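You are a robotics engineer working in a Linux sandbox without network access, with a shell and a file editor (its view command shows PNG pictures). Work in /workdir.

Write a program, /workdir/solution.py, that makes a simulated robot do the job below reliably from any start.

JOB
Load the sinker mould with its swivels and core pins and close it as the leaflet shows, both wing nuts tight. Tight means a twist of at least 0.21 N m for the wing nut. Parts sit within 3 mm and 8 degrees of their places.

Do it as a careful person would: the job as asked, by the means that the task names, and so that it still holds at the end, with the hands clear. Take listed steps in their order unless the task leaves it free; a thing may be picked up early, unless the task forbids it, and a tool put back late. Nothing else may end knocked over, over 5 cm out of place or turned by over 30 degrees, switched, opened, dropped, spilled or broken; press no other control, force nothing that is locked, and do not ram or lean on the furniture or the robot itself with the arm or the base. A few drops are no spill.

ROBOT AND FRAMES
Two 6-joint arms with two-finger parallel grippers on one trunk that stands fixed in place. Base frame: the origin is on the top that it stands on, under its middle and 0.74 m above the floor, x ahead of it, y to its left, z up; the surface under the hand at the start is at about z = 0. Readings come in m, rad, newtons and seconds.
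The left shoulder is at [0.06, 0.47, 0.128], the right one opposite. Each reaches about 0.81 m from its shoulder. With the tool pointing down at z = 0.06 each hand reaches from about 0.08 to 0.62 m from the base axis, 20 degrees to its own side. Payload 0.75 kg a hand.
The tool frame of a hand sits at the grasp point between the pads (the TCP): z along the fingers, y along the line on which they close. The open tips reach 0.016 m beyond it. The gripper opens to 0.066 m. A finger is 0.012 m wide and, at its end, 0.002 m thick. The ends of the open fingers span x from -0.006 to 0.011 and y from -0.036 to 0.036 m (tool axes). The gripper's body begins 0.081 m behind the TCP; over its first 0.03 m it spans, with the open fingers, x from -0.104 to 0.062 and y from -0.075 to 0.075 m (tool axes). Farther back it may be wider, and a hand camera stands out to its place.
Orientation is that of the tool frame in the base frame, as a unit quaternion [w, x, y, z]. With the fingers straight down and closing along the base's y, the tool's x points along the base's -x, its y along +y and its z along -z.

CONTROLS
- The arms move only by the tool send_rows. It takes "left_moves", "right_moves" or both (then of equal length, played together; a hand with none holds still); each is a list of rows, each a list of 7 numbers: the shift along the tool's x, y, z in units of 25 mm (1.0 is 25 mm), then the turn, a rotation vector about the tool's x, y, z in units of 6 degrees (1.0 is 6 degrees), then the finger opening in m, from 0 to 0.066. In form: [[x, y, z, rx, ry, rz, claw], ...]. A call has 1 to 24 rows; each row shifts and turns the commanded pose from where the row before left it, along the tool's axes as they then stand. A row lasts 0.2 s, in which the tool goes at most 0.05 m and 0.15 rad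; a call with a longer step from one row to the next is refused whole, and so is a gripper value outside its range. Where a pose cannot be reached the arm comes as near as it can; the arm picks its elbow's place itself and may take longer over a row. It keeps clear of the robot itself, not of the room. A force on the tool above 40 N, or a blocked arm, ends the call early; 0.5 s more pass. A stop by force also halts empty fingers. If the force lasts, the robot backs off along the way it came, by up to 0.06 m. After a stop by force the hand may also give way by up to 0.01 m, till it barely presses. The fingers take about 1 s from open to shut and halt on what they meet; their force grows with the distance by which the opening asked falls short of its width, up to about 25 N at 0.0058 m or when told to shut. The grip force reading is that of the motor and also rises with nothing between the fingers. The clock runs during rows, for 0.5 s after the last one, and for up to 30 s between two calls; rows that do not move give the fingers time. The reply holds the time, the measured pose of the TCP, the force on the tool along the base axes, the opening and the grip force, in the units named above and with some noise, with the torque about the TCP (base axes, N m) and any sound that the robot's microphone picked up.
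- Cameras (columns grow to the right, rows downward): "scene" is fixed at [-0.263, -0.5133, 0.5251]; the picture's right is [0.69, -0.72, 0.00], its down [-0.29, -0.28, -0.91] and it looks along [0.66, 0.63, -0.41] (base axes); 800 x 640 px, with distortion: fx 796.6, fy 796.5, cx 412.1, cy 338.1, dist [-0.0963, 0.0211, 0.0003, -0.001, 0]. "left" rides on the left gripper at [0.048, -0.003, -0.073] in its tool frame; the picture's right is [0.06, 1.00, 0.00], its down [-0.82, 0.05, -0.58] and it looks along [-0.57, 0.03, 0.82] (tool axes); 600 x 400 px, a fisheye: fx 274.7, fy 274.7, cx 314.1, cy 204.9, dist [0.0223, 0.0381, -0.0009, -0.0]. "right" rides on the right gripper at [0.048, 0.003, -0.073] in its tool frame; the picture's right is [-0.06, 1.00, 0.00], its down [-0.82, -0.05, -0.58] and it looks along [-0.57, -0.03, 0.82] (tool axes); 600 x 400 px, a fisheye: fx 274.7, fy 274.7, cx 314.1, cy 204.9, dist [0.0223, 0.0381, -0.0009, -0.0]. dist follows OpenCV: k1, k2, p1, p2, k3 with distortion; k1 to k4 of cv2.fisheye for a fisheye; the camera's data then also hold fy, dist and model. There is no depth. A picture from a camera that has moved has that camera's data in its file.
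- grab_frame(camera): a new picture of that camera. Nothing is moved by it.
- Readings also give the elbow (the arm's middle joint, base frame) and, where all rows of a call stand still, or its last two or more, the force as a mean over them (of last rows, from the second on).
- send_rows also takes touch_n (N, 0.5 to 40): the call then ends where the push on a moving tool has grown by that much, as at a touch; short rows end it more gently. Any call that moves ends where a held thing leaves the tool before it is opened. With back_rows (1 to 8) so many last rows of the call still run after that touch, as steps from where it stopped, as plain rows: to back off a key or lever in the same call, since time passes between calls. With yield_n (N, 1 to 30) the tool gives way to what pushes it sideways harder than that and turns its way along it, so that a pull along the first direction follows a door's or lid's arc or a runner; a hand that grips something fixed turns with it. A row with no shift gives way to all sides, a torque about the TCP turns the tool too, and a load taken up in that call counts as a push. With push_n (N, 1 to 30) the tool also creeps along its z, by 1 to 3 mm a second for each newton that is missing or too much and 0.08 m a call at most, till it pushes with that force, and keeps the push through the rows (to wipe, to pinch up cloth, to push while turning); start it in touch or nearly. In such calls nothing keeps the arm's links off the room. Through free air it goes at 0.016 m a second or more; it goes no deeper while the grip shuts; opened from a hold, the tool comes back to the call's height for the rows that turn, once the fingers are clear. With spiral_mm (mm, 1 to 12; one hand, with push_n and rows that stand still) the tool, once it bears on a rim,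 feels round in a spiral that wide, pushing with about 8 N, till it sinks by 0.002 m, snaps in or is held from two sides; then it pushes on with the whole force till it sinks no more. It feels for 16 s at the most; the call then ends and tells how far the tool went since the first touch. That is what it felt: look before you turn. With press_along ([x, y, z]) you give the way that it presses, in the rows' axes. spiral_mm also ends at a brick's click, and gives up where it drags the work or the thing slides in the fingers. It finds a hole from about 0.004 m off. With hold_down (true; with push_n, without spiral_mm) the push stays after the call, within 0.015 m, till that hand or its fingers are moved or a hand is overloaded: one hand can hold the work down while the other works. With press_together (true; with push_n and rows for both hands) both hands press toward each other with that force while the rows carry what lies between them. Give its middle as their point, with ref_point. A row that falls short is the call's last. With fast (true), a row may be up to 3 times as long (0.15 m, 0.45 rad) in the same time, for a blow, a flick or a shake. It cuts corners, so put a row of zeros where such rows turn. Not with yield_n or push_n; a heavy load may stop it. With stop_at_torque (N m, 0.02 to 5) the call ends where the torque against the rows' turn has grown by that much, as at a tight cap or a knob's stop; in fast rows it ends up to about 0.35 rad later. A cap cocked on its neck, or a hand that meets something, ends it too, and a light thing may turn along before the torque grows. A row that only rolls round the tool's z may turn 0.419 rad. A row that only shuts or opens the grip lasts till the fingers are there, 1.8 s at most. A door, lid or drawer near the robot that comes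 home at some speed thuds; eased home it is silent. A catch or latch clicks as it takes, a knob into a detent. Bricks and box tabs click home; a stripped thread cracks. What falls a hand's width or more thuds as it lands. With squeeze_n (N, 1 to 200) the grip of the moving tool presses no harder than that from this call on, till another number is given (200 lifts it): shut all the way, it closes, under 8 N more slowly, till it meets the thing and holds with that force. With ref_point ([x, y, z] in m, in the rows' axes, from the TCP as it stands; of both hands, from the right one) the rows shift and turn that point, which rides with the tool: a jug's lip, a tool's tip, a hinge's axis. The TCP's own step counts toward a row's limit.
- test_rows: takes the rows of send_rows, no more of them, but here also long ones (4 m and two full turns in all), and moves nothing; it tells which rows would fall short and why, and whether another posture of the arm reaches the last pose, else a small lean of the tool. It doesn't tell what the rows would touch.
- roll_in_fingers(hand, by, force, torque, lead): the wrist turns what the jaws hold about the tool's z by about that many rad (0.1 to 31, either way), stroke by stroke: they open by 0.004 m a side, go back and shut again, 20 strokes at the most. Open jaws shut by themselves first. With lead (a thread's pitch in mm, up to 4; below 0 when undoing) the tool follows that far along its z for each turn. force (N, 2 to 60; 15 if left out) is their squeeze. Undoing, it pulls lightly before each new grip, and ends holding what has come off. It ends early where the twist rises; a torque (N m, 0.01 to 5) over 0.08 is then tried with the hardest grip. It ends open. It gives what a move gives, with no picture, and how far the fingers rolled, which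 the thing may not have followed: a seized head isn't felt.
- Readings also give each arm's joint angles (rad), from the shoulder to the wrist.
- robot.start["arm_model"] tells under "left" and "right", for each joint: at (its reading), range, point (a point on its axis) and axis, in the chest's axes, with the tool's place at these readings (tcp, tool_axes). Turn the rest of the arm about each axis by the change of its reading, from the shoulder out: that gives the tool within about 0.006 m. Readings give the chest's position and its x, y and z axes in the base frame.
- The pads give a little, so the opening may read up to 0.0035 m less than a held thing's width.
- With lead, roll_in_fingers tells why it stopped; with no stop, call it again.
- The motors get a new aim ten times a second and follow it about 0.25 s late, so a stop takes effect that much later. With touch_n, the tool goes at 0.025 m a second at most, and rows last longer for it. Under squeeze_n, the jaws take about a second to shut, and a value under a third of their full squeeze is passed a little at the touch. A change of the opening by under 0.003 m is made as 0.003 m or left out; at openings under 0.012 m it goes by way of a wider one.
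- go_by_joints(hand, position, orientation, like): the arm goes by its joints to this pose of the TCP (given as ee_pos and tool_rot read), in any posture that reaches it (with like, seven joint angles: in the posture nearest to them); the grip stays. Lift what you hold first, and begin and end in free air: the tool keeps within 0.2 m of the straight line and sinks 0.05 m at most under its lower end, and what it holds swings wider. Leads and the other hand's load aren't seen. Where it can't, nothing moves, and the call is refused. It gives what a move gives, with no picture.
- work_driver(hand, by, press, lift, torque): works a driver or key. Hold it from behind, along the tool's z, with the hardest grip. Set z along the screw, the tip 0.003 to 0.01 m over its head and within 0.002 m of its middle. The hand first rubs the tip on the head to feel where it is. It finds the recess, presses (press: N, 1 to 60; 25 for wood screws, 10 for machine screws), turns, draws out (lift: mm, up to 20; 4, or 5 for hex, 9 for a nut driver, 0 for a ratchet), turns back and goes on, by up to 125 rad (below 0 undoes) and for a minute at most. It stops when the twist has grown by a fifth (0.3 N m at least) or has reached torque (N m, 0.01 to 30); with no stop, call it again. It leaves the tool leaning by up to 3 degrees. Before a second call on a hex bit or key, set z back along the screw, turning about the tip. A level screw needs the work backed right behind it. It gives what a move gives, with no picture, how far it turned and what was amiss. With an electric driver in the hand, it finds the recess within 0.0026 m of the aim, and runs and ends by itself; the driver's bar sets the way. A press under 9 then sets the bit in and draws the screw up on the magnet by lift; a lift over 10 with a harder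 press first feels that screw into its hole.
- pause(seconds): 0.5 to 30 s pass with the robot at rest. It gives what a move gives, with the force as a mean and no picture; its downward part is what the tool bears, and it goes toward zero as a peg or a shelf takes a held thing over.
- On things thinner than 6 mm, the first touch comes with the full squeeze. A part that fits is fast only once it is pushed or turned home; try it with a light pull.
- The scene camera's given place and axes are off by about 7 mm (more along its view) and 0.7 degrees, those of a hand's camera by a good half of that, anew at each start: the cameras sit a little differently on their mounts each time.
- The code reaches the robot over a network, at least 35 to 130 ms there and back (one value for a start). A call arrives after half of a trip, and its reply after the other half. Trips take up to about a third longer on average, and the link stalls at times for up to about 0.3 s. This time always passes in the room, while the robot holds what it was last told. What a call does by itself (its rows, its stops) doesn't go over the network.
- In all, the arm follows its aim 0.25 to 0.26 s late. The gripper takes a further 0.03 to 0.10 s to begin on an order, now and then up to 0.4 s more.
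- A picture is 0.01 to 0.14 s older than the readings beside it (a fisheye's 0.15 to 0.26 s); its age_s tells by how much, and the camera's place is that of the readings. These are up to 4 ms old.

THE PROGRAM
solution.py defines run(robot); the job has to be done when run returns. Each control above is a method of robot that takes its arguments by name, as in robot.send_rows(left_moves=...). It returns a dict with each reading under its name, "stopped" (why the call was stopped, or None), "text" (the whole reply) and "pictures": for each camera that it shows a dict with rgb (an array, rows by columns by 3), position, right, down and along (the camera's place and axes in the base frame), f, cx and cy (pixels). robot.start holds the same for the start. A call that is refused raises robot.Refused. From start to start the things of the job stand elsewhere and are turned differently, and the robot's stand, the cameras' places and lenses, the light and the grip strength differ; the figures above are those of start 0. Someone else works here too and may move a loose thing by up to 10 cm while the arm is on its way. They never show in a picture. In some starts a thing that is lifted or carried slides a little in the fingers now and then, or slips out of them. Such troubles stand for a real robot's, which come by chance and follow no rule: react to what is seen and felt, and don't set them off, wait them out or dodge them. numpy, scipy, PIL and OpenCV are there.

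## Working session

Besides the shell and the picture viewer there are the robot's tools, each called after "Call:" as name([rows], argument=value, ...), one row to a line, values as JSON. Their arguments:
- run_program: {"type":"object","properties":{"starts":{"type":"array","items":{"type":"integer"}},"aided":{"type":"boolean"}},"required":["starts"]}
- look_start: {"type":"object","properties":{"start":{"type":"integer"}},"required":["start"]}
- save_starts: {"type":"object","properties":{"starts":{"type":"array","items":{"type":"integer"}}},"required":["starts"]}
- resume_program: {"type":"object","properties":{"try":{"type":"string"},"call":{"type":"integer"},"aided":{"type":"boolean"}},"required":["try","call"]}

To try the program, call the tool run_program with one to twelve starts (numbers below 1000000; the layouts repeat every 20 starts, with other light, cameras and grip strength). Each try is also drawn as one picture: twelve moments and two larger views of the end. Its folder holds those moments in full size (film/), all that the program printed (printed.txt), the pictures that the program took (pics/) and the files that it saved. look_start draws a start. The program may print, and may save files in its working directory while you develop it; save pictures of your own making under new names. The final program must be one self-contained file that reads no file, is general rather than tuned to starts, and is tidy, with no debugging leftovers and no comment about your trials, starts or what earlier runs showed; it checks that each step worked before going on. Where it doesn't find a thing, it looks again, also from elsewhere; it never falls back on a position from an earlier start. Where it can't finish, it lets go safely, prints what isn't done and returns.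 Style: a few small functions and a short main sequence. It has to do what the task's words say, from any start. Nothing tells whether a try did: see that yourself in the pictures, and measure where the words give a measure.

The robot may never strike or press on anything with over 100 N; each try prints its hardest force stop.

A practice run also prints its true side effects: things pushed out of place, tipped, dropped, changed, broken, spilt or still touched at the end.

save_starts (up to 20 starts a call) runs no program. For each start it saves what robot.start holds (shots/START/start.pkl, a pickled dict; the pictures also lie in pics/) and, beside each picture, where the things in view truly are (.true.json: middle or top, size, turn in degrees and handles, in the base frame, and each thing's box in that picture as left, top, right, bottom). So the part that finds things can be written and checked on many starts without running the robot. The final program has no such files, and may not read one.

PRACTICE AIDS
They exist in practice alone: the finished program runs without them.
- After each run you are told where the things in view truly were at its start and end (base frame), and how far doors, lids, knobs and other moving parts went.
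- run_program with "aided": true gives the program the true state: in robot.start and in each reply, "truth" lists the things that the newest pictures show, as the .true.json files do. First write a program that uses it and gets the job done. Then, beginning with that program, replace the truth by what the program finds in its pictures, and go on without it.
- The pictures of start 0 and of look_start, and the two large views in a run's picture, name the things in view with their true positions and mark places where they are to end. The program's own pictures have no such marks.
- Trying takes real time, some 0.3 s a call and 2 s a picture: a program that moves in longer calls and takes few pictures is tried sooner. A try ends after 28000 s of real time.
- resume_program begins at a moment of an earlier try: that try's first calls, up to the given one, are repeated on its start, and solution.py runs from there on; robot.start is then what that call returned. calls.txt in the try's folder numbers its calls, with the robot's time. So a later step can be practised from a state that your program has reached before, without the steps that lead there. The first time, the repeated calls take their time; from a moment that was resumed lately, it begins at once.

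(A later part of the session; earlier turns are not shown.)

```bash
cd /workdir; ls -la solution.py; md5sum solution.py; ls runs | tail -20; head -40 solution.py
```

```text
-rw-r--r-- 1 agent agent 91521 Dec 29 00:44 solution.py
144dbbf0da901a7bb238c291a75bfd7e  solution.py
041_start173
042_start177
042_start180
042_start181
042_start191
042_start193
042_start194
043_start185
043_start190
043_start195
043_start196
043_start198
043_start199
044_start199
045_start200
045_start202
045_start206
045_start213
045_start214
045_start219
"""Loads the sinker mould, closes it and tightens its wing nuts.

The parts go on in the leaflet's order: dowels, swivels, core pins, upper half, sprue plate, collars, wing nuts.
The hand cameras match models of the board and of the parts to the edges in their pictures, and so tell where the
hand is, where a part lies and how it sits in the fingers. A part is felt into its place and looked at afterwards;
one that has moved, slipped or not gone home is found again and taken anew. The job itself is at the file's end.
"""
from contextlib import suppress
from copy import copy
from dataclasses import dataclass
from functools import cached_property, lru_cache
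from itertools import product

import cv2
import numpy as np
from scipy.spatial import ConvexHull
from scipy.spatial.transform import Rotation

# ------------------------------------------------------------------ geometry
# Lengths are in mm and poses are 4 x 4 matrices throughout.

X, Y, Z = np.eye(3)


def unit(v):
    v = np.asarray(v, float)
    return v / (np.linalg.norm(v, axis=-1, keepdims=True) + 1e-12)


def pose(position=(0, 0, 0), axes=np.eye(3)):
    T = np.eye(4)
    T[:3, :3], T[:3, 3] = axes, position
    return T


def shift(x=0.0, y=0.0, z=0.0):
    return pose((x, y, z))


def turn(axis, degrees):
```

Call:
run_program(starts=[223,227,232,237,238,225])

```text
start 223: the program ran to its end; ended at 1885 s after 1292 calls; force stops 0; side effects: none; picture: runs/046_start223/film.png
truly, at the start (base frame, m): locating dowel middle [0.445, 0.34, 0.035], turned -90.0 degrees; locating dowel middle [0.445, 0.3, 0.035], turned -90.0 degrees; barrel swivel middle [0.275, 0.265, 0.03], turned -90.0 degrees; barrel swivel middle [0.275, 0.22, 0.03], turned -90.0 degrees; barrel swivel middle [0.275, 0.175, 0.03], turned -90.0 degrees; core pin middle [0.289, -0.155, 0.031], turned -90.0 degrees; core pin middle [0.289, -0.2, 0.031], turned -90.0 degrees; core pin middle [0.289, -0.245, 0.031], turned -90.0 degrees; upper mould half middle [0.37, 0.265, 0.047], turned -90.0 degrees; sprue plate middle [0.455, -0.245, 0.03], turned -90.0 degrees; spacer collar middle [0.477, 0.025, 0.023], turned 122.0 degrees; spacer collar middle [0.481, 0.086, 0.023], turned -74.0 degrees; wing nut middle [0.329, -0.343, 0.023], turned 156.0 degrees; wing nut middle [0.414, -0.278, 0.023], turned 122.0 degrees; lower mould half middle [0.393, 0.01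, 0.049], turned -90.0 degrees; mould project board middle [0.36, 0.01, 0.017], turned -90.0 degrees
truly, at the end (base frame, m): locating dowel middle [0.428, 0.108, 0.038], turned -60.0 degrees; locating dowel middle [0.427, -0.088, 0.038], turned 149.0 degrees; barrel swivel middle [0.373, 0.08, 0.037], turned -91.0 degrees; barrel swivel middle [0.372, 0.052, 0.037], turned -91.0 degrees; barrel swivel middle [0.373, 0.024, 0.037], turned -91.0 degrees; core pin middle [0.396, -0.004, 0.036], turned -91.0 degrees; core pin middle [0.396, -0.031, 0.036], turned -90.0 degrees; core pin middle [0.397, -0.06, 0.036], turned -90.0 degrees; upper mould half middle [0.41, 0.01, 0.059], turned -90.0 degrees; sprue plate middle [0.402, 0.01, 0.056], turned -91.0 degrees; spacer collar middle [0.402, -0.088, 0.064], turned 81.0 degrees; spacer collar middle [0.403, 0.109, 0.064], turned -31.0 degrees; wing nut middle [0.403, 0.108, 0.077], turned -21.0 degrees; wing nut middle [0.402, -0.088, 0.077], turned -29.0 degrees; blue fishing t-shirt middle [0.405, -0.509, 0.035], its own corners (two of the hem, then the upper outer ends) [[0.41, -0.428, 0.002], [0.428, -0.504, 0.001], [0.307, -0.525, 0.001], [0.478, -0.448, 0.003]], the middle of its top edge [0.353, -0.601, 0.002], 17% lying open
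The mould is loaded and closed, and both wing nuts are tight.

start 227: the program ran to its end; ended at 2000 s after 1386 calls; force stops 0; side effects: none; picture: runs/046_start227/film.png
truly, at the start (base frame, m): locating dowel middle [0.445, 0.34, 0.035], turned -90.0 degrees; locating dowel middle [0.445, 0.3, 0.035], turned -90.0 degrees; barrel swivel middle [0.275, 0.265, 0.03], turned -90.0 degrees; barrel swivel middle [0.275, 0.22, 0.03], turned -90.0 degrees; barrel swivel middle [0.275, 0.175, 0.03], turned -90.0 degrees; core pin middle [0.289, -0.155, 0.031], turned -90.0 degrees; core pin middle [0.289, -0.2, 0.031], turned -90.0 degrees; core pin middle [0.289, -0.245, 0.031], turned -90.0 degrees; upper mould half middle [0.37, 0.265, 0.047], turned -90.0 degrees; sprue plate middle [0.455, -0.245, 0.03], turned -90.0 degrees; spacer collar middle [0.325, -0.095, 0.023], turned -178.0 degrees; spacer collar middle [0.495, -0.182, 0.023], turned 104.0 degrees; wing nut middle [0.557, -0.346, 0.006], turned 24.0 degrees; wing nut middle [0.402, -0.273, 0.023], turned 132.0 degrees; lower mould half middle [0.393, 0.01, 0.049], turned -90.0 degrees; mould project board middle [0.36, 0.01, 0.017], turned -90.0 degrees
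truly, at the end (base frame, m): locating dowel middle [0.427, 0.106, 0.038], turned -80.0 degrees; locating dowel middle [0.424, -0.09, 0.038], turned 146.0 degrees; barrel swivel middle [0.371, 0.078, 0.037], turned -91.0 degrees; barrel swivel middle [0.371, 0.051, 0.037], turned -91.0 degrees; barrel swivel middle [0.37, 0.022, 0.037], turned -91.0 degrees; core pin middle [0.394, -0.006, 0.036], turned -91.0 degrees; core pin middle [0.394, -0.034, 0.036], turned -91.0 degrees; core pin middle [0.394, -0.062, 0.036], turned -91.0 degrees; upper mould half middle [0.408, 0.008, 0.059], turned -91.0 degrees; sprue plate middle [0.4, 0.009, 0.056], turned -91.0 degrees; spacer collar middle [0.402, 0.107, 0.064], turned 158.0 degrees; spacer collar middle [0.399, -0.09, 0.064], turned -59.0 degrees; wing nut middle [0.402, 0.106, 0.077], turned -54.0 degrees; wing nut middle [0.399, -0.09, 0.077], turned 149.0 degrees; blue fishing t-shirt middle [0.405, -0.509, 0.035], its own corners (two of the hem, then the upper outer ends) [[0.41, -0.428, 0.002], [0.428, -0.504, 0.001], [0.307, -0.525, 0.001], [0.478, -0.448, 0.003]], the middle of its top edge [0.353, -0.601, 0.002], 17% lying open
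The mould is loaded and closed, and both wing nuts are tight.

start 232: the program ran to its end; ended at 2419 s after 1384 calls; force stops 0; side effects: none; picture: runs/046_start232/film.png
truly, at the start (base frame, m): locating dowel middle [0.445, 0.34, 0.035], turned -90.0 degrees; locating dowel middle [0.445, 0.3, 0.035], turned -90.0 degrees; barrel swivel middle [0.275, 0.265, 0.03], turned -90.0 degrees; barrel swivel middle [0.275, 0.22, 0.03], turned -90.0 degrees; barrel swivel middle [0.275, 0.175, 0.03], turned -90.0 degrees; core pin middle [0.289, -0.155, 0.031], turned -90.0 degrees; core pin middle [0.289, -0.2, 0.031], turned -90.0 degrees; core pin middle [0.289, -0.245, 0.031], turned -90.0 degrees; upper mould half middle [0.37, 0.265, 0.047], turned -90.0 degrees; sprue plate middle [0.455, -0.245, 0.03], turned -90.0 degrees; spacer collar middle [0.352, -0.149, 0.023], turned -117.0 degrees; spacer collar middle [0.415, -0.147, 0.023], turned -13.0 degrees; wing nut middle [0.519, -0.323, 0.012], turned -27.0 degrees; wing nut middle [0.333, -0.334, 0.023], turned -76.0 degrees; lower mould half middle [0.393, 0.01, 0.049], turned -90.0 degrees; mould project board middle [0.36, 0.01, 0.017], turned -90.0 degrees
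truly, at the end (base frame, m): locating dowel middle [0.428, 0.108, 0.038], turned -59.0 degrees; locating dowel middle [0.428, -0.088, 0.038], turned 147.0 degrees; barrel swivel middle [0.373, 0.08, 0.037], turned -90.0 degrees; barrel swivel middle [0.373, 0.052, 0.037], turned -90.0 degrees; barrel swivel middle [0.373, 0.024, 0.037], turned -90.0 degrees; core pin middle [0.396, -0.003, 0.036], turned -90.0 degrees; core pin middle [0.397, -0.032, 0.036], turned -90.0 degrees; core pin middle [0.397, -0.059, 0.036], turned -90.0 degrees; upper mould half middle [0.411, 0.011, 0.059], turned -90.0 degrees; sprue plate middle [0.403, 0.01, 0.056], turned -90.0 degrees; spacer collar middle [0.403, -0.087, 0.064], turned -174.0 degrees; spacer collar middle [0.403, 0.109, 0.064], turned -43.0 degrees; wing nut middle [0.403, 0.108, 0.077], turned 160.0 degrees; wing nut middle [0.403, -0.088, 0.077], turned 170.0 degrees; blue fishing t-shirt middle [0.412, -0.503, 0.033], its own corners (two of the hem, then the upper outer ends) [[0.41, -0.428, 0.002], [0.428, -0.504, 0.001], [0.307, -0.525, 0.001], [0.478, -0.448, 0.003]], the middle of its top edge [0.354, -0.601, 0.002], 17% lying open
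The mould is loaded and closed, and both wing nuts are tight.

start 237: the program ran to its end; ended at 1951 s after 1270 calls; force stops 0; side effects: none; picture: runs/046_start237/film.png
truly, at the start (base frame, m): locating dowel middle [0.445, 0.29, 0.035], turned -90.0 degrees; locating dowel middle [0.445, 0.25, 0.035], turned -90.0 degrees; barrel swivel middle [0.275, 0.215, 0.03], turned -90.0 degrees; barrel swivel middle [0.275, 0.17, 0.03], turned -90.0 degrees; barrel swivel middle [0.275, 0.125, 0.03], turned -90.0 degrees; core pin middle [0.289, -0.205, 0.031], turned -90.0 degrees; core pin middle [0.289, -0.25, 0.031], turned -90.0 degrees; core pin middle [0.289, -0.295, 0.031], turned -90.0 degrees; upper mould half middle [0.37, 0.215, 0.047], turned -90.0 degrees; sprue plate middle [0.455, -0.295, 0.03], turned -90.0 degrees; spacer collar middle [0.498, -0.145, 0.023], turned 7.0 degrees; spacer collar middle [0.406, -0.216, 0.023], turned -43.0 degrees; wing nut middle [0.33, -0.383, 0.023], turned 53.0 degrees; wing nut middle [0.397, -0.33, 0.023], turned 108.0 degrees; lower mould half middle [0.393, -0.04, 0.049], turned -90.0 degrees; mould project board middle [0.36, -0.04, 0.017], turned -90.0 degrees
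truly, at the end (base frame, m): locating dowel middle [0.428, 0.059, 0.038], turned -59.0 degrees; locating dowel middle [0.428, -0.137, 0.038], turned -165.0 degrees; barrel swivel middle [0.373, 0.03, 0.037], turned -90.0 degrees; barrel swivel middle [0.373, 0.002, 0.037], turned -90.0 degrees; barrel swivel middle [0.374, -0.025, 0.037], turned -90.0 degrees; core pin middle [0.397, -0.053, 0.036], turned -90.0 degrees; core pin middle [0.397, -0.082, 0.036], turned -90.0 degrees; core pin middle [0.397, -0.109, 0.036], turned -90.0 degrees; upper mould half middle [0.411, -0.039, 0.059], turned -90.0 degrees; sprue plate middle [0.403, -0.04, 0.056], turned -90.0 degrees; spacer collar middle [0.402, -0.137, 0.064], turned -82.0 degrees; spacer collar middle [0.403, 0.058, 0.064], turned 27.0 degrees; wing nut middle [0.403, -0.137, 0.077], turned 159.0 degrees; wing nut middle [0.403, 0.059, 0.077], turned -22.0 degrees; blue fishing t-shirt middle [0.405, -0.559, 0.035], its own corners (two of the hem, then the upper outer ends) [[0.41, -0.478, 0.002], [0.428, -0.554, 0.001], [0.307, -0.575, 0.001], [0.478, -0.498, 0.003]], the middle of its top edge [0.352, -0.651, 0.002], 17% lying open
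The mould is loaded and closed, and both wing nuts are tight.

start 238: the program ran to its end; ended at 1700 s after 1088 calls; force stops 0; side effects: none; picture: runs/046_start238/film.png
truly, at the start (base frame, m): locating dowel middle [0.445, 0.44, 0.035], turned -90.0 degrees; locating dowel middle [0.445, 0.4, 0.035], turned -90.0 degrees; barrel swivel middle [0.275, 0.365, 0.03], turned -90.0 degrees; barrel swivel middle [0.275, 0.32, 0.03], turned -90.0 degrees; barrel swivel middle [0.275, 0.275, 0.03], turned -90.0 degrees; core pin middle [0.289, -0.055, 0.031], turned -90.0 degrees; core pin middle [0.289, -0.1, 0.031], turned -90.0 degrees; core pin middle [0.289, -0.145, 0.031], turned -90.0 degrees; upper mould half middle [0.37, 0.365, 0.047], turned -90.0 degrees; sprue plate middle [0.455, -0.145, 0.03], turned -90.0 degrees; spacer collar middle [0.316, 0.098, 0.023], turned 50.0 degrees; spacer collar middle [0.469, 0.01, 0.023], turned -101.0 degrees; wing nut middle [0.55, -0.174, 0.009], turned 80.0 degrees; wing nut middle [0.344, -0.213, 0.023], turned 111.0 degrees; lower mould half middle [0.393, 0.11, 0.049], turned -90.0 degrees; mould project board middle [0.36, 0.11, 0.017], turned -90.0 degrees
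truly, at the end (base frame, m): locating dowel middle [0.428, 0.012, 0.038], turned -78.0 degrees; barrel swivel middle [0.373, 0.179, 0.037], turned -90.0 degrees; barrel swivel middle [0.373, 0.152, 0.037], turned -90.0 degrees; barrel swivel middle [0.372, 0.123, 0.037], turned -90.0 degrees; core pin middle [0.397, 0.095, 0.036], turned -90.0 degrees; core pin middle [0.397, 0.067, 0.036], turned -90.0 degrees; core pin middle [0.397, 0.039, 0.036], turned -90.0 degrees; upper mould half middle [0.411, 0.109, 0.059], turned -90.0 degrees; sprue plate middle [0.402, 0.109, 0.056], turned -90.0 degrees; spacer collar middle [0.401, 0.208, 0.064], turned 51.0 degrees; spacer collar middle [0.403, 0.012, 0.064], turned 26.0 degrees; wing nut middle [0.402, 0.208, 0.077], turned 158.0 degrees; wing nut middle [0.403, 0.012, 0.077], turned -24.0 degrees; blue fishing t-shirt middle [0.405, -0.409, 0.035], its own corners (two of the hem, then the upper outer ends) [[0.41, -0.328, 0.002], [0.428, -0.404, 0.001], [0.307, -0.425, 0.001], [0.478, -0.348, 0.003]], the middle of its top edge [0.353, -0.501, 0.002], 17% lying open; lower mould half middle [0.393, 0.11, 0.049], turned -90.0 degrees; mould project board middle [0.36, 0.11, 0.017], turned -90.0 degrees
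The mould is loaded and closed, and both wing nuts are tight.

start 225: the program ran to its end; ended at 1582 s after 985 calls; force stops 0; side effects: none; picture: runs/046_start225/film.png
truly, at the start (base frame, m): locating dowel middle [0.445, 0.39, 0.035], turned -90.0 degrees; locating dowel middle [0.445, 0.35, 0.035], turned -90.0 degrees; barrel swivel middle [0.275, 0.315, 0.03], turned -90.0 degrees; barrel swivel middle [0.275, 0.27, 0.03], turned -90.0 degrees; barrel swivel middle [0.275, 0.225, 0.03], turned -90.0 degrees; core pin middle [0.289, -0.105, 0.031], turned -90.0 degrees; core pin middle [0.289, -0.15, 0.031], turned -90.0 degrees; core pin middle [0.289, -0.195, 0.031], turned -90.0 degrees; upper mould half middle [0.37, 0.315, 0.047], turned -90.0 degrees; sprue plate middle [0.455, -0.195, 0.03], turned -90.0 degrees; spacer collar middle [0.31, 0.044, 0.023], turned -162.0 degrees; spacer collar middle [0.486, 0.045, 0.023], turned -134.0 degrees; wing nut middle [0.359, -0.22, 0.023], turned 142.0 degrees; wing nut middle [0.385, -0.275, 0.027], turned -90.0 degrees; lower mould half middle [0.393, 0.06, 0.049], turned -90.0 degrees; mould project board middle [0.36, 0.06, 0.017], turned -90.0 degrees
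truly, at the end (base frame, m): locating dowel middle [0.428, 0.159, 0.038], turned -77.0 degrees; locating dowel middle [0.428, -0.037, 0.038], turned -78.0 degrees; barrel swivel middle [0.373, 0.131, 0.037], turned -90.0 degrees; barrel swivel middle [0.373, 0.102, 0.037], turned -90.0 degrees; barrel swivel middle [0.373, 0.074, 0.037], turned -90.0 degrees; core pin middle [0.397, 0.047, 0.036], turned -90.0 degrees; core pin middle [0.397, 0.019, 0.036], turned -90.0 degrees; core pin middle [0.397, -0.009, 0.036], turned -90.0 degrees; upper mould half middle [0.411, 0.06, 0.059], turned -90.0 degrees; sprue plate middle [0.402, 0.06, 0.056], turned -90.0 degrees; spacer collar middle [0.403, 0.158, 0.064], turned -116.0 degrees; spacer collar middle [0.404, -0.037, 0.064], turned 78.0 degrees; wing nut middle [0.403, 0.159, 0.077], turned -25.0 degrees; wing nut middle [0.403, -0.037, 0.077], turned -22.0 degrees; blue fishing t-shirt middle [0.405, -0.459, 0.035], its own corners (two of the hem, then the upper outer ends) [[0.41, -0.378, 0.002], [0.428, -0.454, 0.001], [0.307, -0.475, 0.001], [0.478, -0.398, 0.003]], the middle of its top edge [0.353, -0.551, 0.002], 17% lying open; lower mould half middle [0.394, 0.061, 0.049], turned -90.0 degrees
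The mould is loaded and closed, and both wing nuts are tight.
```

```bash
cd /workdir; ls runs/046_start232; cat runs/046_start232/printed.txt; tail -60 runs/046_start232/calls.txt | cut -c1-400
```

```text
calls.txt
film
film.png
pics
printed.txt
solution.py
The mould is loaded and closed, and both wing nuts are tight.
1325 2270.5 s send_rows
1326 2271.9 s send_rows
1327 2276.9 s send_rows
1328 2277.7 s send_rows
1329 2278.5 s send_rows
1330 2280.1 s send_rows
1331 2286.7 s send_rows
1332 2287.5 s send_rows
1333 2289.7 s send_rows
1334 2294.7 s send_rows
1335 2295.4 s send_rows
1336 2296.8 s send_rows
1337 2304.8 s send_rows
1338 2307.0 s send_rows
1339 2312.0 s send_rows
1340 2312.7 s send_rows
1341 2313.6 s send_rows
1342 2314.4 s send_rows
1343 2316.1 s send_rows
1344 2318.1 s send_rows
1345 2319.1 s send_rows
1346 2319.9 s send_rows
1347 2320.6 s send_rows
1348 2321.4 s send_rows
1349 2322.8 s send_rows
1350 2327.7 s send_rows
1351 2329.5 s send_rows
1352 2334.5 s send_rows
1353 2335.3 s send_rows
1354 2336.0 s send_rows
1355 2337.4 s send_rows
1356 2342.5 s send_rows
1357 2343.9 s send_rows
1358 2348.8 s send_rows
1359 2350.2 s send_rows
1360 2357.6 s send_rows
1361 2358.9 s send_rows
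1362 2363.9 s send_rows
1363 2364.7 s send_rows
1364 2366.1 s send_rows
1365 2373.0 s send_rows
1366 2375.2 s send_rows
1367 2380.2 s send_rows
1368 2381.6 s send_rows
1369 2389.0 s send_rows
1370 2391.2 s send_rows
1371 2396.2 s send_rows
1372 2397.7 s send_rows
1373 2405.4 s send_rows
1374 2406.2 s go_by_joints
1375 2406.9 s send_rows
1376 2407.7 s send_rows
1377 2408.5 s send_rows
1378 2409.3 s send_rows
1379 2410.6 s send_rows
1380 2413.2 s send_rows
1381 2413.3 s grab_frame
1382 2415.5 s send_rows
1383 2415.5 s grab_frame
1384 2419.3 s send_rows
```

View /workdir/runs/046_start232/film.png

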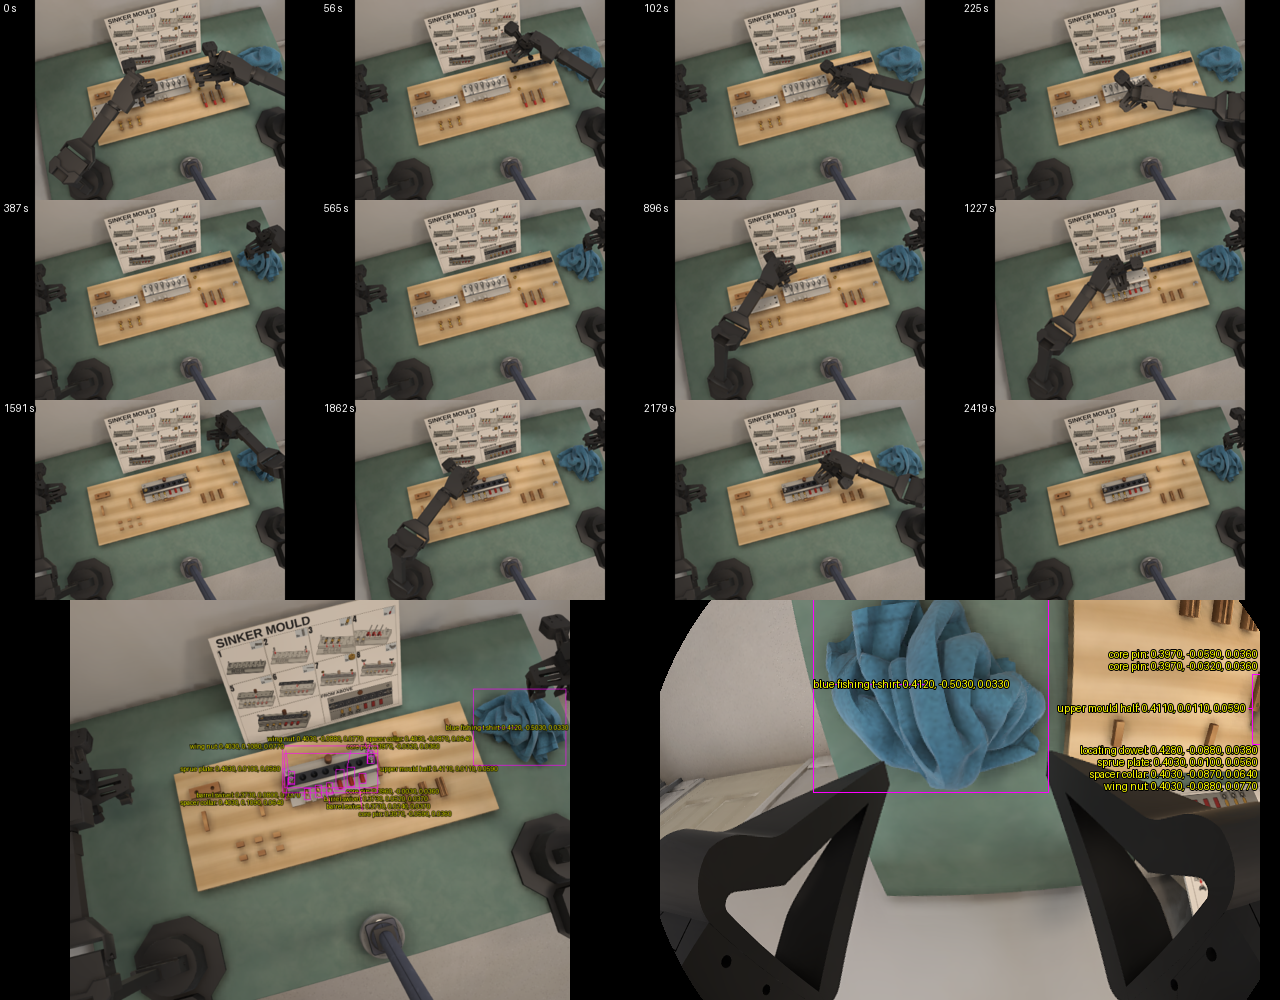

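```bash
cd /workdir; cat src/75_nuts.py; cat src/80_main.py
```

```text
# ----------------------------------------------------------------- wing nuts
# The fingers close on a nut's hub between its wings, turn it by half a turn, and open wide to go back.

HUB_WIDTH, LOOSE, WIDE = 12.0, 16.0, 60.0
HUB = np.array([PAD_X, 0, TIP_Z - 5])       # the point of the tool that stays on the stud's axis
PRESS = 6.0                                 # how far down the hand aims, so that it does not ride up the hub's taper
STROKE_END, LAST_ROLL = 1.9, 2.85           # of the wrist, in rad
ROLL_PLAY = 0.04                            # what the wrist loses of a roll when it turns back
TIGHT = 0.33                                # N m beyond the wrist's own friction


def stance(cell, part):
    """The arm that turns a nut best, and its tool pose with the fingers a little short of midway between the wings."""
    terrain, options = cell.terrain(part), []
    hub = pose((*part.goal[:2, 3], NUT_SEAT + 8.5))
    heading = turn(Z, np.degrees(np.arctan2(part.pose[1, 0], part.pose[0, 0])))
    for arm in cell.arms:
        for lean in (0, 4, 8, 12):
            axis = hub @ turn(np.cross((hub - arm.gauge.stand)[:3, 3], Z), lean) @ heading @ DOWN
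            roll = arm.joints_for(axis)[5]
            rolls = np.r_[(roll + 2.4) % np.pi - 2.9, np.arange(-2, 2.6, 0.5)]
            tools = axis @ twists(np.outer(rolls - roll, np.r_[0, 0, 0, Z])) @ pose(-HUB)
            options.append((strain(arm, tools[1:], WIDE, terrain, 30).max() + lean / 30, arm, tools[0]))
    cost, arm, tool = min(options, key=lambda option: option[0])
    if np.isinf(cost):
        raise Failure("a wing nut cannot be reached on its stud")
    return arm, tool


def feel(arm):
    """The twist that the wrist gives, provided that the fingers stand as far apart as they should."""
    if abs(arm.opening - max(arm.asked, HUB_WIDTH)) > 2:
        raise Trouble("the fingers are off a wing nut's hub")
    return arm.twist


def creep(arm):
    """Rolls the wrist on a little and gives the twist that this takes."""
    arm.roll(arm.aim[5] + 0.1)
    return feel(arm)


def stroke(arm, idle, press):
    """Turns the nut on by half a turn; tells whether it came tight on the way."""
    for _ in range(6):
        feel(arm)
        stopped = not arm.roll(STROKE_END, press, stop_at_torque=0.2)
        readings = [feel(arm)]
        while arm.aim[5] < LAST_ROLL and (readings[-1] > idle + 0.1 or stopped and len(readings) < 4):
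            readings.append(creep(arm))
            if np.mean(readings[-2:]) > idle + TIGHT:
                return True
        if arm.aim[5] > STROKE_END - 0.1:
            break
    return False


def centre(arm, tool):
    """Brings the open fingers to their place round the stud, whatever the wrist's roll."""
    for attempt in range(4):
        miss = arm.miss(tool, HUB)
        if np.abs(miss).max() < 2:
            return
        if attempt < 3:
            arm.nudge(HUB, np.array([np.r_[0.6 * miss, 0, 0, 0]]))
    roll = np.degrees(arm.joints[5] - arm.joints_for(tool)[5])
    arm.run_in(tool @ pose(HUB) @ turn(Z, roll) @ pose(-HUB), HUB, 1.5)


def run_down(arm, tool, loose):
    """Turns a nut till it is tight; the first so many strokes only push its wings, so that it finds its thread."""
    idle = np.mean([creep(arm) for _ in range(6)][1:])
    for count in range(20):
        opening, press, back = (LOOSE, 0, 3.8) if count < loose else (0, PRESS, np.pi + ROLL_PLAY)
        centre(arm, tool)
        arm.grip(opening)
        if stroke(arm, idle, press):
            arm.roll(arm.reading[5] - 0.1)
            return True
        arm.grip(WIDE)
        arm.roll(max(arm.aim[5], STROKE_END) - back, -press)
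    return False


def tighten(cell, part):
    """Runs a nut down its stud till it is tight, and looks that it is down on its collar."""
    arm, tool = stance(cell, part)
    cell.use(arm)
    cell.travel(arm, shift(z=30) @ tool, WIDE)
    cell.look(arm)
    arm.run_in(tool, HUB, 1.5)
    arm.swing([arm.joints_for(tool)])
    tight = False
    with suppress(Trouble):
        tight = run_down(arm, tool, 3 if part.pose[2, 3] > THREAD_TOP - 1.5 else 0)
    arm.grip(WIDE)
    look_back(cell, arm, part)
    if not tight or part.pose[2, 3] > NUT_SEAT + 2.5:
        raise Trouble("a wing nut does not run down its stud")


# ----------------------------------------------------------------------- job

def fit(cell, part):
    """Gets one part into its place, making good what goes wrong on the way."""
    stuck, reason = False, f"the {part.kind.name} does not stay in its place"
    for _ in range(16):
        try:
            if stuck:
                recover(cell)
            stuck = False
            if part.pose is None:
                find_again(cell, part)
            if not is_seated(part):
                carry(cell, part)
                continue
            if part.kind is NUT:
                tighten(cell, part)
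            else:
                part.pose = pose((*part.pose[:2, 3], part.goal[2, 3]))
            part.fitted = True
            return
        except Trouble as trouble:
            stuck, reason = True, trouble
    raise Failure(reason)


def review(cell, parts):
    """Looks once more at the parts that the upper half will hide, and puts back any that has shifted."""
    for kind in (SWIVEL, PIN):
        group = [part for part in parts if part.kind is kind]
        pictures = cell.inspect(group[1].goal[:3, 3], 45, 2)
        for part in group:
            if find_part(cell, part, pictures) < 0:
                part.last_seen, part.pose = part.pose, None
            part.fitted = False
    for part in parts:
        if not part.fitted:
            fit(cell, part)


def stand_clear(cell):
    """Gets both hands empty and away from the mould."""
    for _ in range(4 if cell.active else 0):
        with suppress(Trouble):
            if cell.active.part:
                recover(cell)
            cell.park(cell.active)
            return


def run(robot):
    cell = Cell(robot)
    inner, outer = cell.parts[:8], cell.parts[8:]
    try:
        for arm in cell.arms:
            cell.get_bearings(arm)
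        search(cell, missing(outer))
        for part in inner:
            fit(cell, part)
        review(cell, inner)
        for part in outer:
            fit(cell, part)
        print("The mould is loaded and closed, and both wing nuts are tight.")
    except (Failure, Trouble) as reason:
        print(f"Stopped: {reason}. Not done:", ", ".join(part.kind.name for part in cell.parts if not part.fitted))
    stand_clear(cell)
```

```bash
cd /workdir; for d in runs/045_* runs/046_*; do echo $d $(wc -l < $d/calls.txt) ; cut -d' ' -f4- $d/calls.txt | sort | uniq -c | sort -rn | head -8 | cut -c1-200; done
```

```text
runs/045_start200 1163
    981 send_rows
    178 grab_frame
      4 go_by_joints
runs/045_start202 1265
   1051 send_rows
    210 grab_frame
      4 go_by_joints
runs/045_start206 1157
    968 send_rows
    185 grab_frame
      4 go_by_joints
runs/045_start213 1317
   1073 send_rows
    239 grab_frame
      5 go_by_joints
runs/045_start214 1179
    973 send_rows
    202 grab_frame
      4 go_by_joints
runs/045_start219 1239
   1035 send_rows
    199 grab_frame
      5 go_by_joints
runs/046_start223 1292
   1094 send_rows
    194 grab_frame
      4 go_by_joints
runs/046_start225 985
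    822 send_rows
    159 grab_frame
      4 go_by_joints
runs/046_start227 1386
   1172 send_rows
    210 grab_frame
      4 go_by_joints
runs/046_start232 1384
   1132 send_rows
    247 grab_frame
      5 go_by_joints
runs/046_start237 1270
   1062 send_rows
    203 grab_frame
      5 go_by_joints
runs/046_start238 1088
    913 send_rows
    171 grab_frame
      4 go_by_joints
```

```bash
cd /workdir; ls src dev; grep -n "def roll" -A32 src/*.py; grep -n "def twist\b" -B2 -A8 src/*.py; grep -n "def _send\|def send\|def play\|def swing\|def grip" -A26 src/4*.py src/5*.py | head -170
```

```text
dev:
armdata.pkl
ba.py
base0.py
blob.py
calib.py
calib2.py
calib3.py
calib4.py
dbg.py
det.py
drop.py
droptest.py
ed.py
fing.py
full.py
ids.py
kin.py
leaf.py
leaf2.py
m0.py
m1.py
mont.py
nut12.pkl
nutplan.py
nx.py
plantest.py
plot.py
r1.py
r2.py
servoplot.py
servostat.py
smoke.py
summ.sh
t1.py
t2.py
t3.py
tools.py
views.pkl
x1.py
x10.py
x11.py
x2.py
x3.py
x4.py
x5.py
x6.py
x7.py
x8.py
x9.py

src:
10_geom.py
20_shapes.py
25_kinds.py
30_vision.py
35_terrain.py
40_kinematics.py
45_gauge.py
50_arm.py
55_route.py
60_cell.py
65_sight.py
67_search.py
70_moves.py
75_nuts.py
80_main.py
src/50_arm.py:98:    def roll(self, to, lead=0.0, **options):
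src/50_arm.py-99-        """Rolls the wrist about the line between the pads' middles, aiming lead mm along it; tells whether it got there."""
src/50_arm.py-100-        way = to - self.aim[5]
src/50_arm.py-101-        rolls = twists(np.outer(np.linspace(0, way, 2 + int(abs(way) / 0.148))[1:], np.r_[0, 0, 0, Z]))
src/50_arm.py-102-        return self.play(backward(forward(self.aim) @ shift(PAD_X, 0, lead) @ rolls @ shift(-PAD_X)), **options)
src/50_arm.py-103-
src/50_arm.py-104-    def swing(self, corners, pace=1.0):
src/50_arm.py-105-        """Runs along straight lines in joint space through corners, easing in and out."""
src/50_arm.py-106-        corners = [self.aim] + [self.aim_for(corner) for corner in corners]
src/50_arm.py-107-        line = np.vstack([np.linspace(a, b, 8, False) for a, b in zip(corners, corners[1:])] + corners[-1:])
src/50_arm.py-108-        poses = forward(line)
src/50_arm.py-109-        steps = np.array([difference(A, B) for A, B in zip(poses, poses[1:])]) / (38, 7.5)
src/50_arm.py-110-        rows = np.r_[0, np.cumsum(steps.max(1) + 1e-6)]
src/50_arm.py-111-        n = int(rows[-1] / pace) + 4
src/50_arm.py-112-        speed = np.minimum(np.minimum(np.arange(1, n + 1), np.arange(n, 0, -1)), 4)
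src/50_arm.py-113-        along = np.cumsum(speed) / speed.sum() * rows[-1]
src/50_arm.py-114-        self.send(np.array([np.interp(along, rows, column) for column in line.T]).T)
src/50_arm.py-115-
src/50_arm.py-116-    def glide(self, tool, pace=0.15):
src/50_arm.py-117-        """Goes to tool along a straight line, each joint leaning on its friction."""
src/50_arm.py-118-        start = self.tool
src/50_arm.py-119-        way = untwist(inv(start) @ tool)
src/50_arm.py-120-        n = 1 + int(np.linalg.norm(way[:3]) / 15)
src/50_arm.py-121-        corners = self.joints_for(start @ twists(np.outer(np.arange(n + 1) / n, way)))
src/50_arm.py-122-        if slack(corners).min() < -0.03 or np.abs(np.diff(corners, axis=0)).max() > 1:
src/50_arm.py-123-            raise Trouble(f"a place is out of the {self.side} arm's reach")
src/50_arm.py-124-        drag = DRAG * (1, moments(self.joints, self.load)[1], 1, 1, 1, 1)
src/50_arm.py-125-        self.swing(corners + drag * np.clip((corners[-1] - corners[0]) / 0.01, -1, 1), pace)
src/50_arm.py-126-
src/50_arm.py-127-    def miss(self, tool, point):
src/50_arm.py-128-        """The way from where a point of the tool is to where it would be at tool."""
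src/50_arm.py-129-        return apply(tool, point) - apply(self.tool, point)
src/50_arm.py-130-
src/10_geom.py-42-
src/10_geom.py-43-
src/10_geom.py:44:def twist(v):
src/10_geom.py-45-    """The pose that shifts by v[:3] and turns by the rotation vector v[3:]."""
src/10_geom.py-46-    return pose(v[:3], cv2.Rodrigues(np.array(v[3:], float))[0])
src/10_geom.py-47-
src/10_geom.py-48-
src/10_geom.py-49-def twists(vs):
src/10_geom.py-50-    T = np.tile(np.eye(4), (len(vs), 1, 1))
src/10_geom.py-51-    T[:, :3, :3], T[:, :3, 3] = Rotation.from_rotvec(vs[:, 3:]).as_matrix(), vs[:, :3]
src/10_geom.py-52-    return T
--
src/50_arm.py-57-
src/50_arm.py-58-    @property
src/50_arm.py:59:    def twist(self):
src/50_arm.py-60-        """How hard the wrist rolls on, in N m, its friction included."""
src/50_arm.py-61-        return -self.tool[:3, 2] @ self.reply[self.side + "_wrist_torque"]
src/50_arm.py-62-
src/50_arm.py-63-    def joints_for(self, tool):
src/50_arm.py-64-        return backward(inv(self.gauge.stand) @ tool)
src/50_arm.py-65-
src/50_arm.py-66-    def aim_for(self, joints):
src/50_arm.py-67-        return joints - self.gauge.offsets - SAG * moments(joints, self.load)
src/50_arm.py:77:    def play(self, aims, **options):
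src/50_arm.py-78-        """Plays joint aims, a row for each; tells whether they ran to their end."""
src/50_arm.py-79-        poses = forward(np.vstack([self.aim, aims]))
src/50_arm.py-80-        steps = [untwist(inv(A) @ B) for A, B in zip(poses, poses[1:])]
src/50_arm.py-81-        rows = [np.r_[s[:3] / 25, np.degrees(s[3:]) / 6, min(self.asked, OPEN) / 1000].round(6).tolist() for s in steps]
src/50_arm.py-82-        for first in range(0, len(rows), 24):
src/50_arm.py-83-            try:
src/50_arm.py-84-                self.read(self.robot.send_rows(**{self.side + "_moves": rows[first:first + 24]}, **options))
src/50_arm.py-85-                stopped = self.reply["stopped"]
src/50_arm.py-86-            except self.robot.Refused:
src/50_arm.py-87-                stopped = True
src/50_arm.py-88-            if stopped:
src/50_arm.py-89-                self.take_over()
src/50_arm.py-90-                return False
src/50_arm.py-91-        self.aim = aims[-1]
src/50_arm.py-92-        return True
src/50_arm.py-93-
src/50_arm.py:94:    def send(self, aims):
src/50_arm.py-95-        if not self.play(aims):
src/50_arm.py-96-            raise Trouble(f"the {self.side} arm was stopped")
src/50_arm.py-97-
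src/50_arm.py-98-    def roll(self, to, lead=0.0, **options):
src/50_arm.py-99-        """Rolls the wrist about the line between the pads' middles, aiming lead mm along it; tells whether it got there."""
src/50_arm.py-100-        way = to - self.aim[5]
src/50_arm.py-101-        rolls = twists(np.outer(np.linspace(0, way, 2 + int(abs(way) / 0.148))[1:], np.r_[0, 0, 0, Z]))
src/50_arm.py-102-        return self.play(backward(forward(self.aim) @ shift(PAD_X, 0, lead) @ rolls @ shift(-PAD_X)), **options)
src/50_arm.py-103-
src/50_arm.py:104:    def swing(self, corners, pace=1.0):
src/50_arm.py-105-        """Runs along straight lines in joint space through corners, easing in and out."""
src/50_arm.py-106-        corners = [self.aim] + [self.aim_for(corner) for corner in corners]
src/50_arm.py-107-        line = np.vstack([np.linspace(a, b, 8, False) for a, b in zip(corners, corners[1:])] + corners[-1:])
src/50_arm.py-108-        poses = forward(line)
src/50_arm.py-109-        steps = np.array([difference(A, B) for A, B in zip(poses, poses[1:])]) / (38, 7.5)
src/50_arm.py-110-        rows = np.r_[0, np.cumsum(steps.max(1) + 1e-6)]
src/50_arm.py-111-        n = int(rows[-1] / pace) + 4
src/50_arm.py-112-        speed = np.minimum(np.minimum(np.arange(1, n + 1), np.arange(n, 0, -1)), 4)
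src/50_arm.py-113-        along = np.cumsum(speed) / speed.sum() * rows[-1]
src/50_arm.py-114-        self.send(np.array([np.interp(along, rows, column) for column in line.T]).T)
src/50_arm.py-115-
src/50_arm.py-116-    def glide(self, tool, pace=0.15):
src/50_arm.py-117-        """Goes to tool along a straight line, each joint leaning on its friction."""
src/50_arm.py-118-        start = self.tool
src/50_arm.py-119-        way = untwist(inv(start) @ tool)
src/50_arm.py-120-        n = 1 + int(np.linalg.norm(way[:3]) / 15)
src/50_arm.py-121-        corners = self.joints_for(start @ twists(np.outer(np.arange(n + 1) / n, way)))
src/50_arm.py-122-        if slack(corners).min() < -0.03 or np.abs(np.diff(corners, axis=0)).max() > 1:
src/50_arm.py-123-            raise Trouble(f"a place is out of the {self.side} arm's reach")
src/50_arm.py-124-        drag = DRAG * (1, moments(self.joints, self.load)[1], 1, 1, 1, 1)
src/50_arm.py-125-        self.swing(corners + drag * np.clip((corners[-1] - corners[0]) / 0.01, -1, 1), pace)
src/50_arm.py-126-
src/50_arm.py-127-    def miss(self, tool, point):
src/50_arm.py-128-        """The way from where a point of the tool is to where it would be at tool."""
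src/50_arm.py-129-        return apply(tool, point) - apply(self.tool, point)
src/50_arm.py-130-
--
src/50_arm.py:172:    def grip(self, opening):
src/50_arm.py-173-        self.asked = opening
src/50_arm.py-174-        self.play([self.aim])
src/50_arm.py-175-
src/50_arm.py-176-    def lift(self, height):
src/50_arm.py-177-        self.glide(shift(z=height) @ self.tool)
src/50_arm.py-178-
src/50_arm.py-179-    def picture(self):
src/50_arm.py-180-        return Picture(self.robot.grab_frame(camera=self.side)["pictures"][self.side])
```

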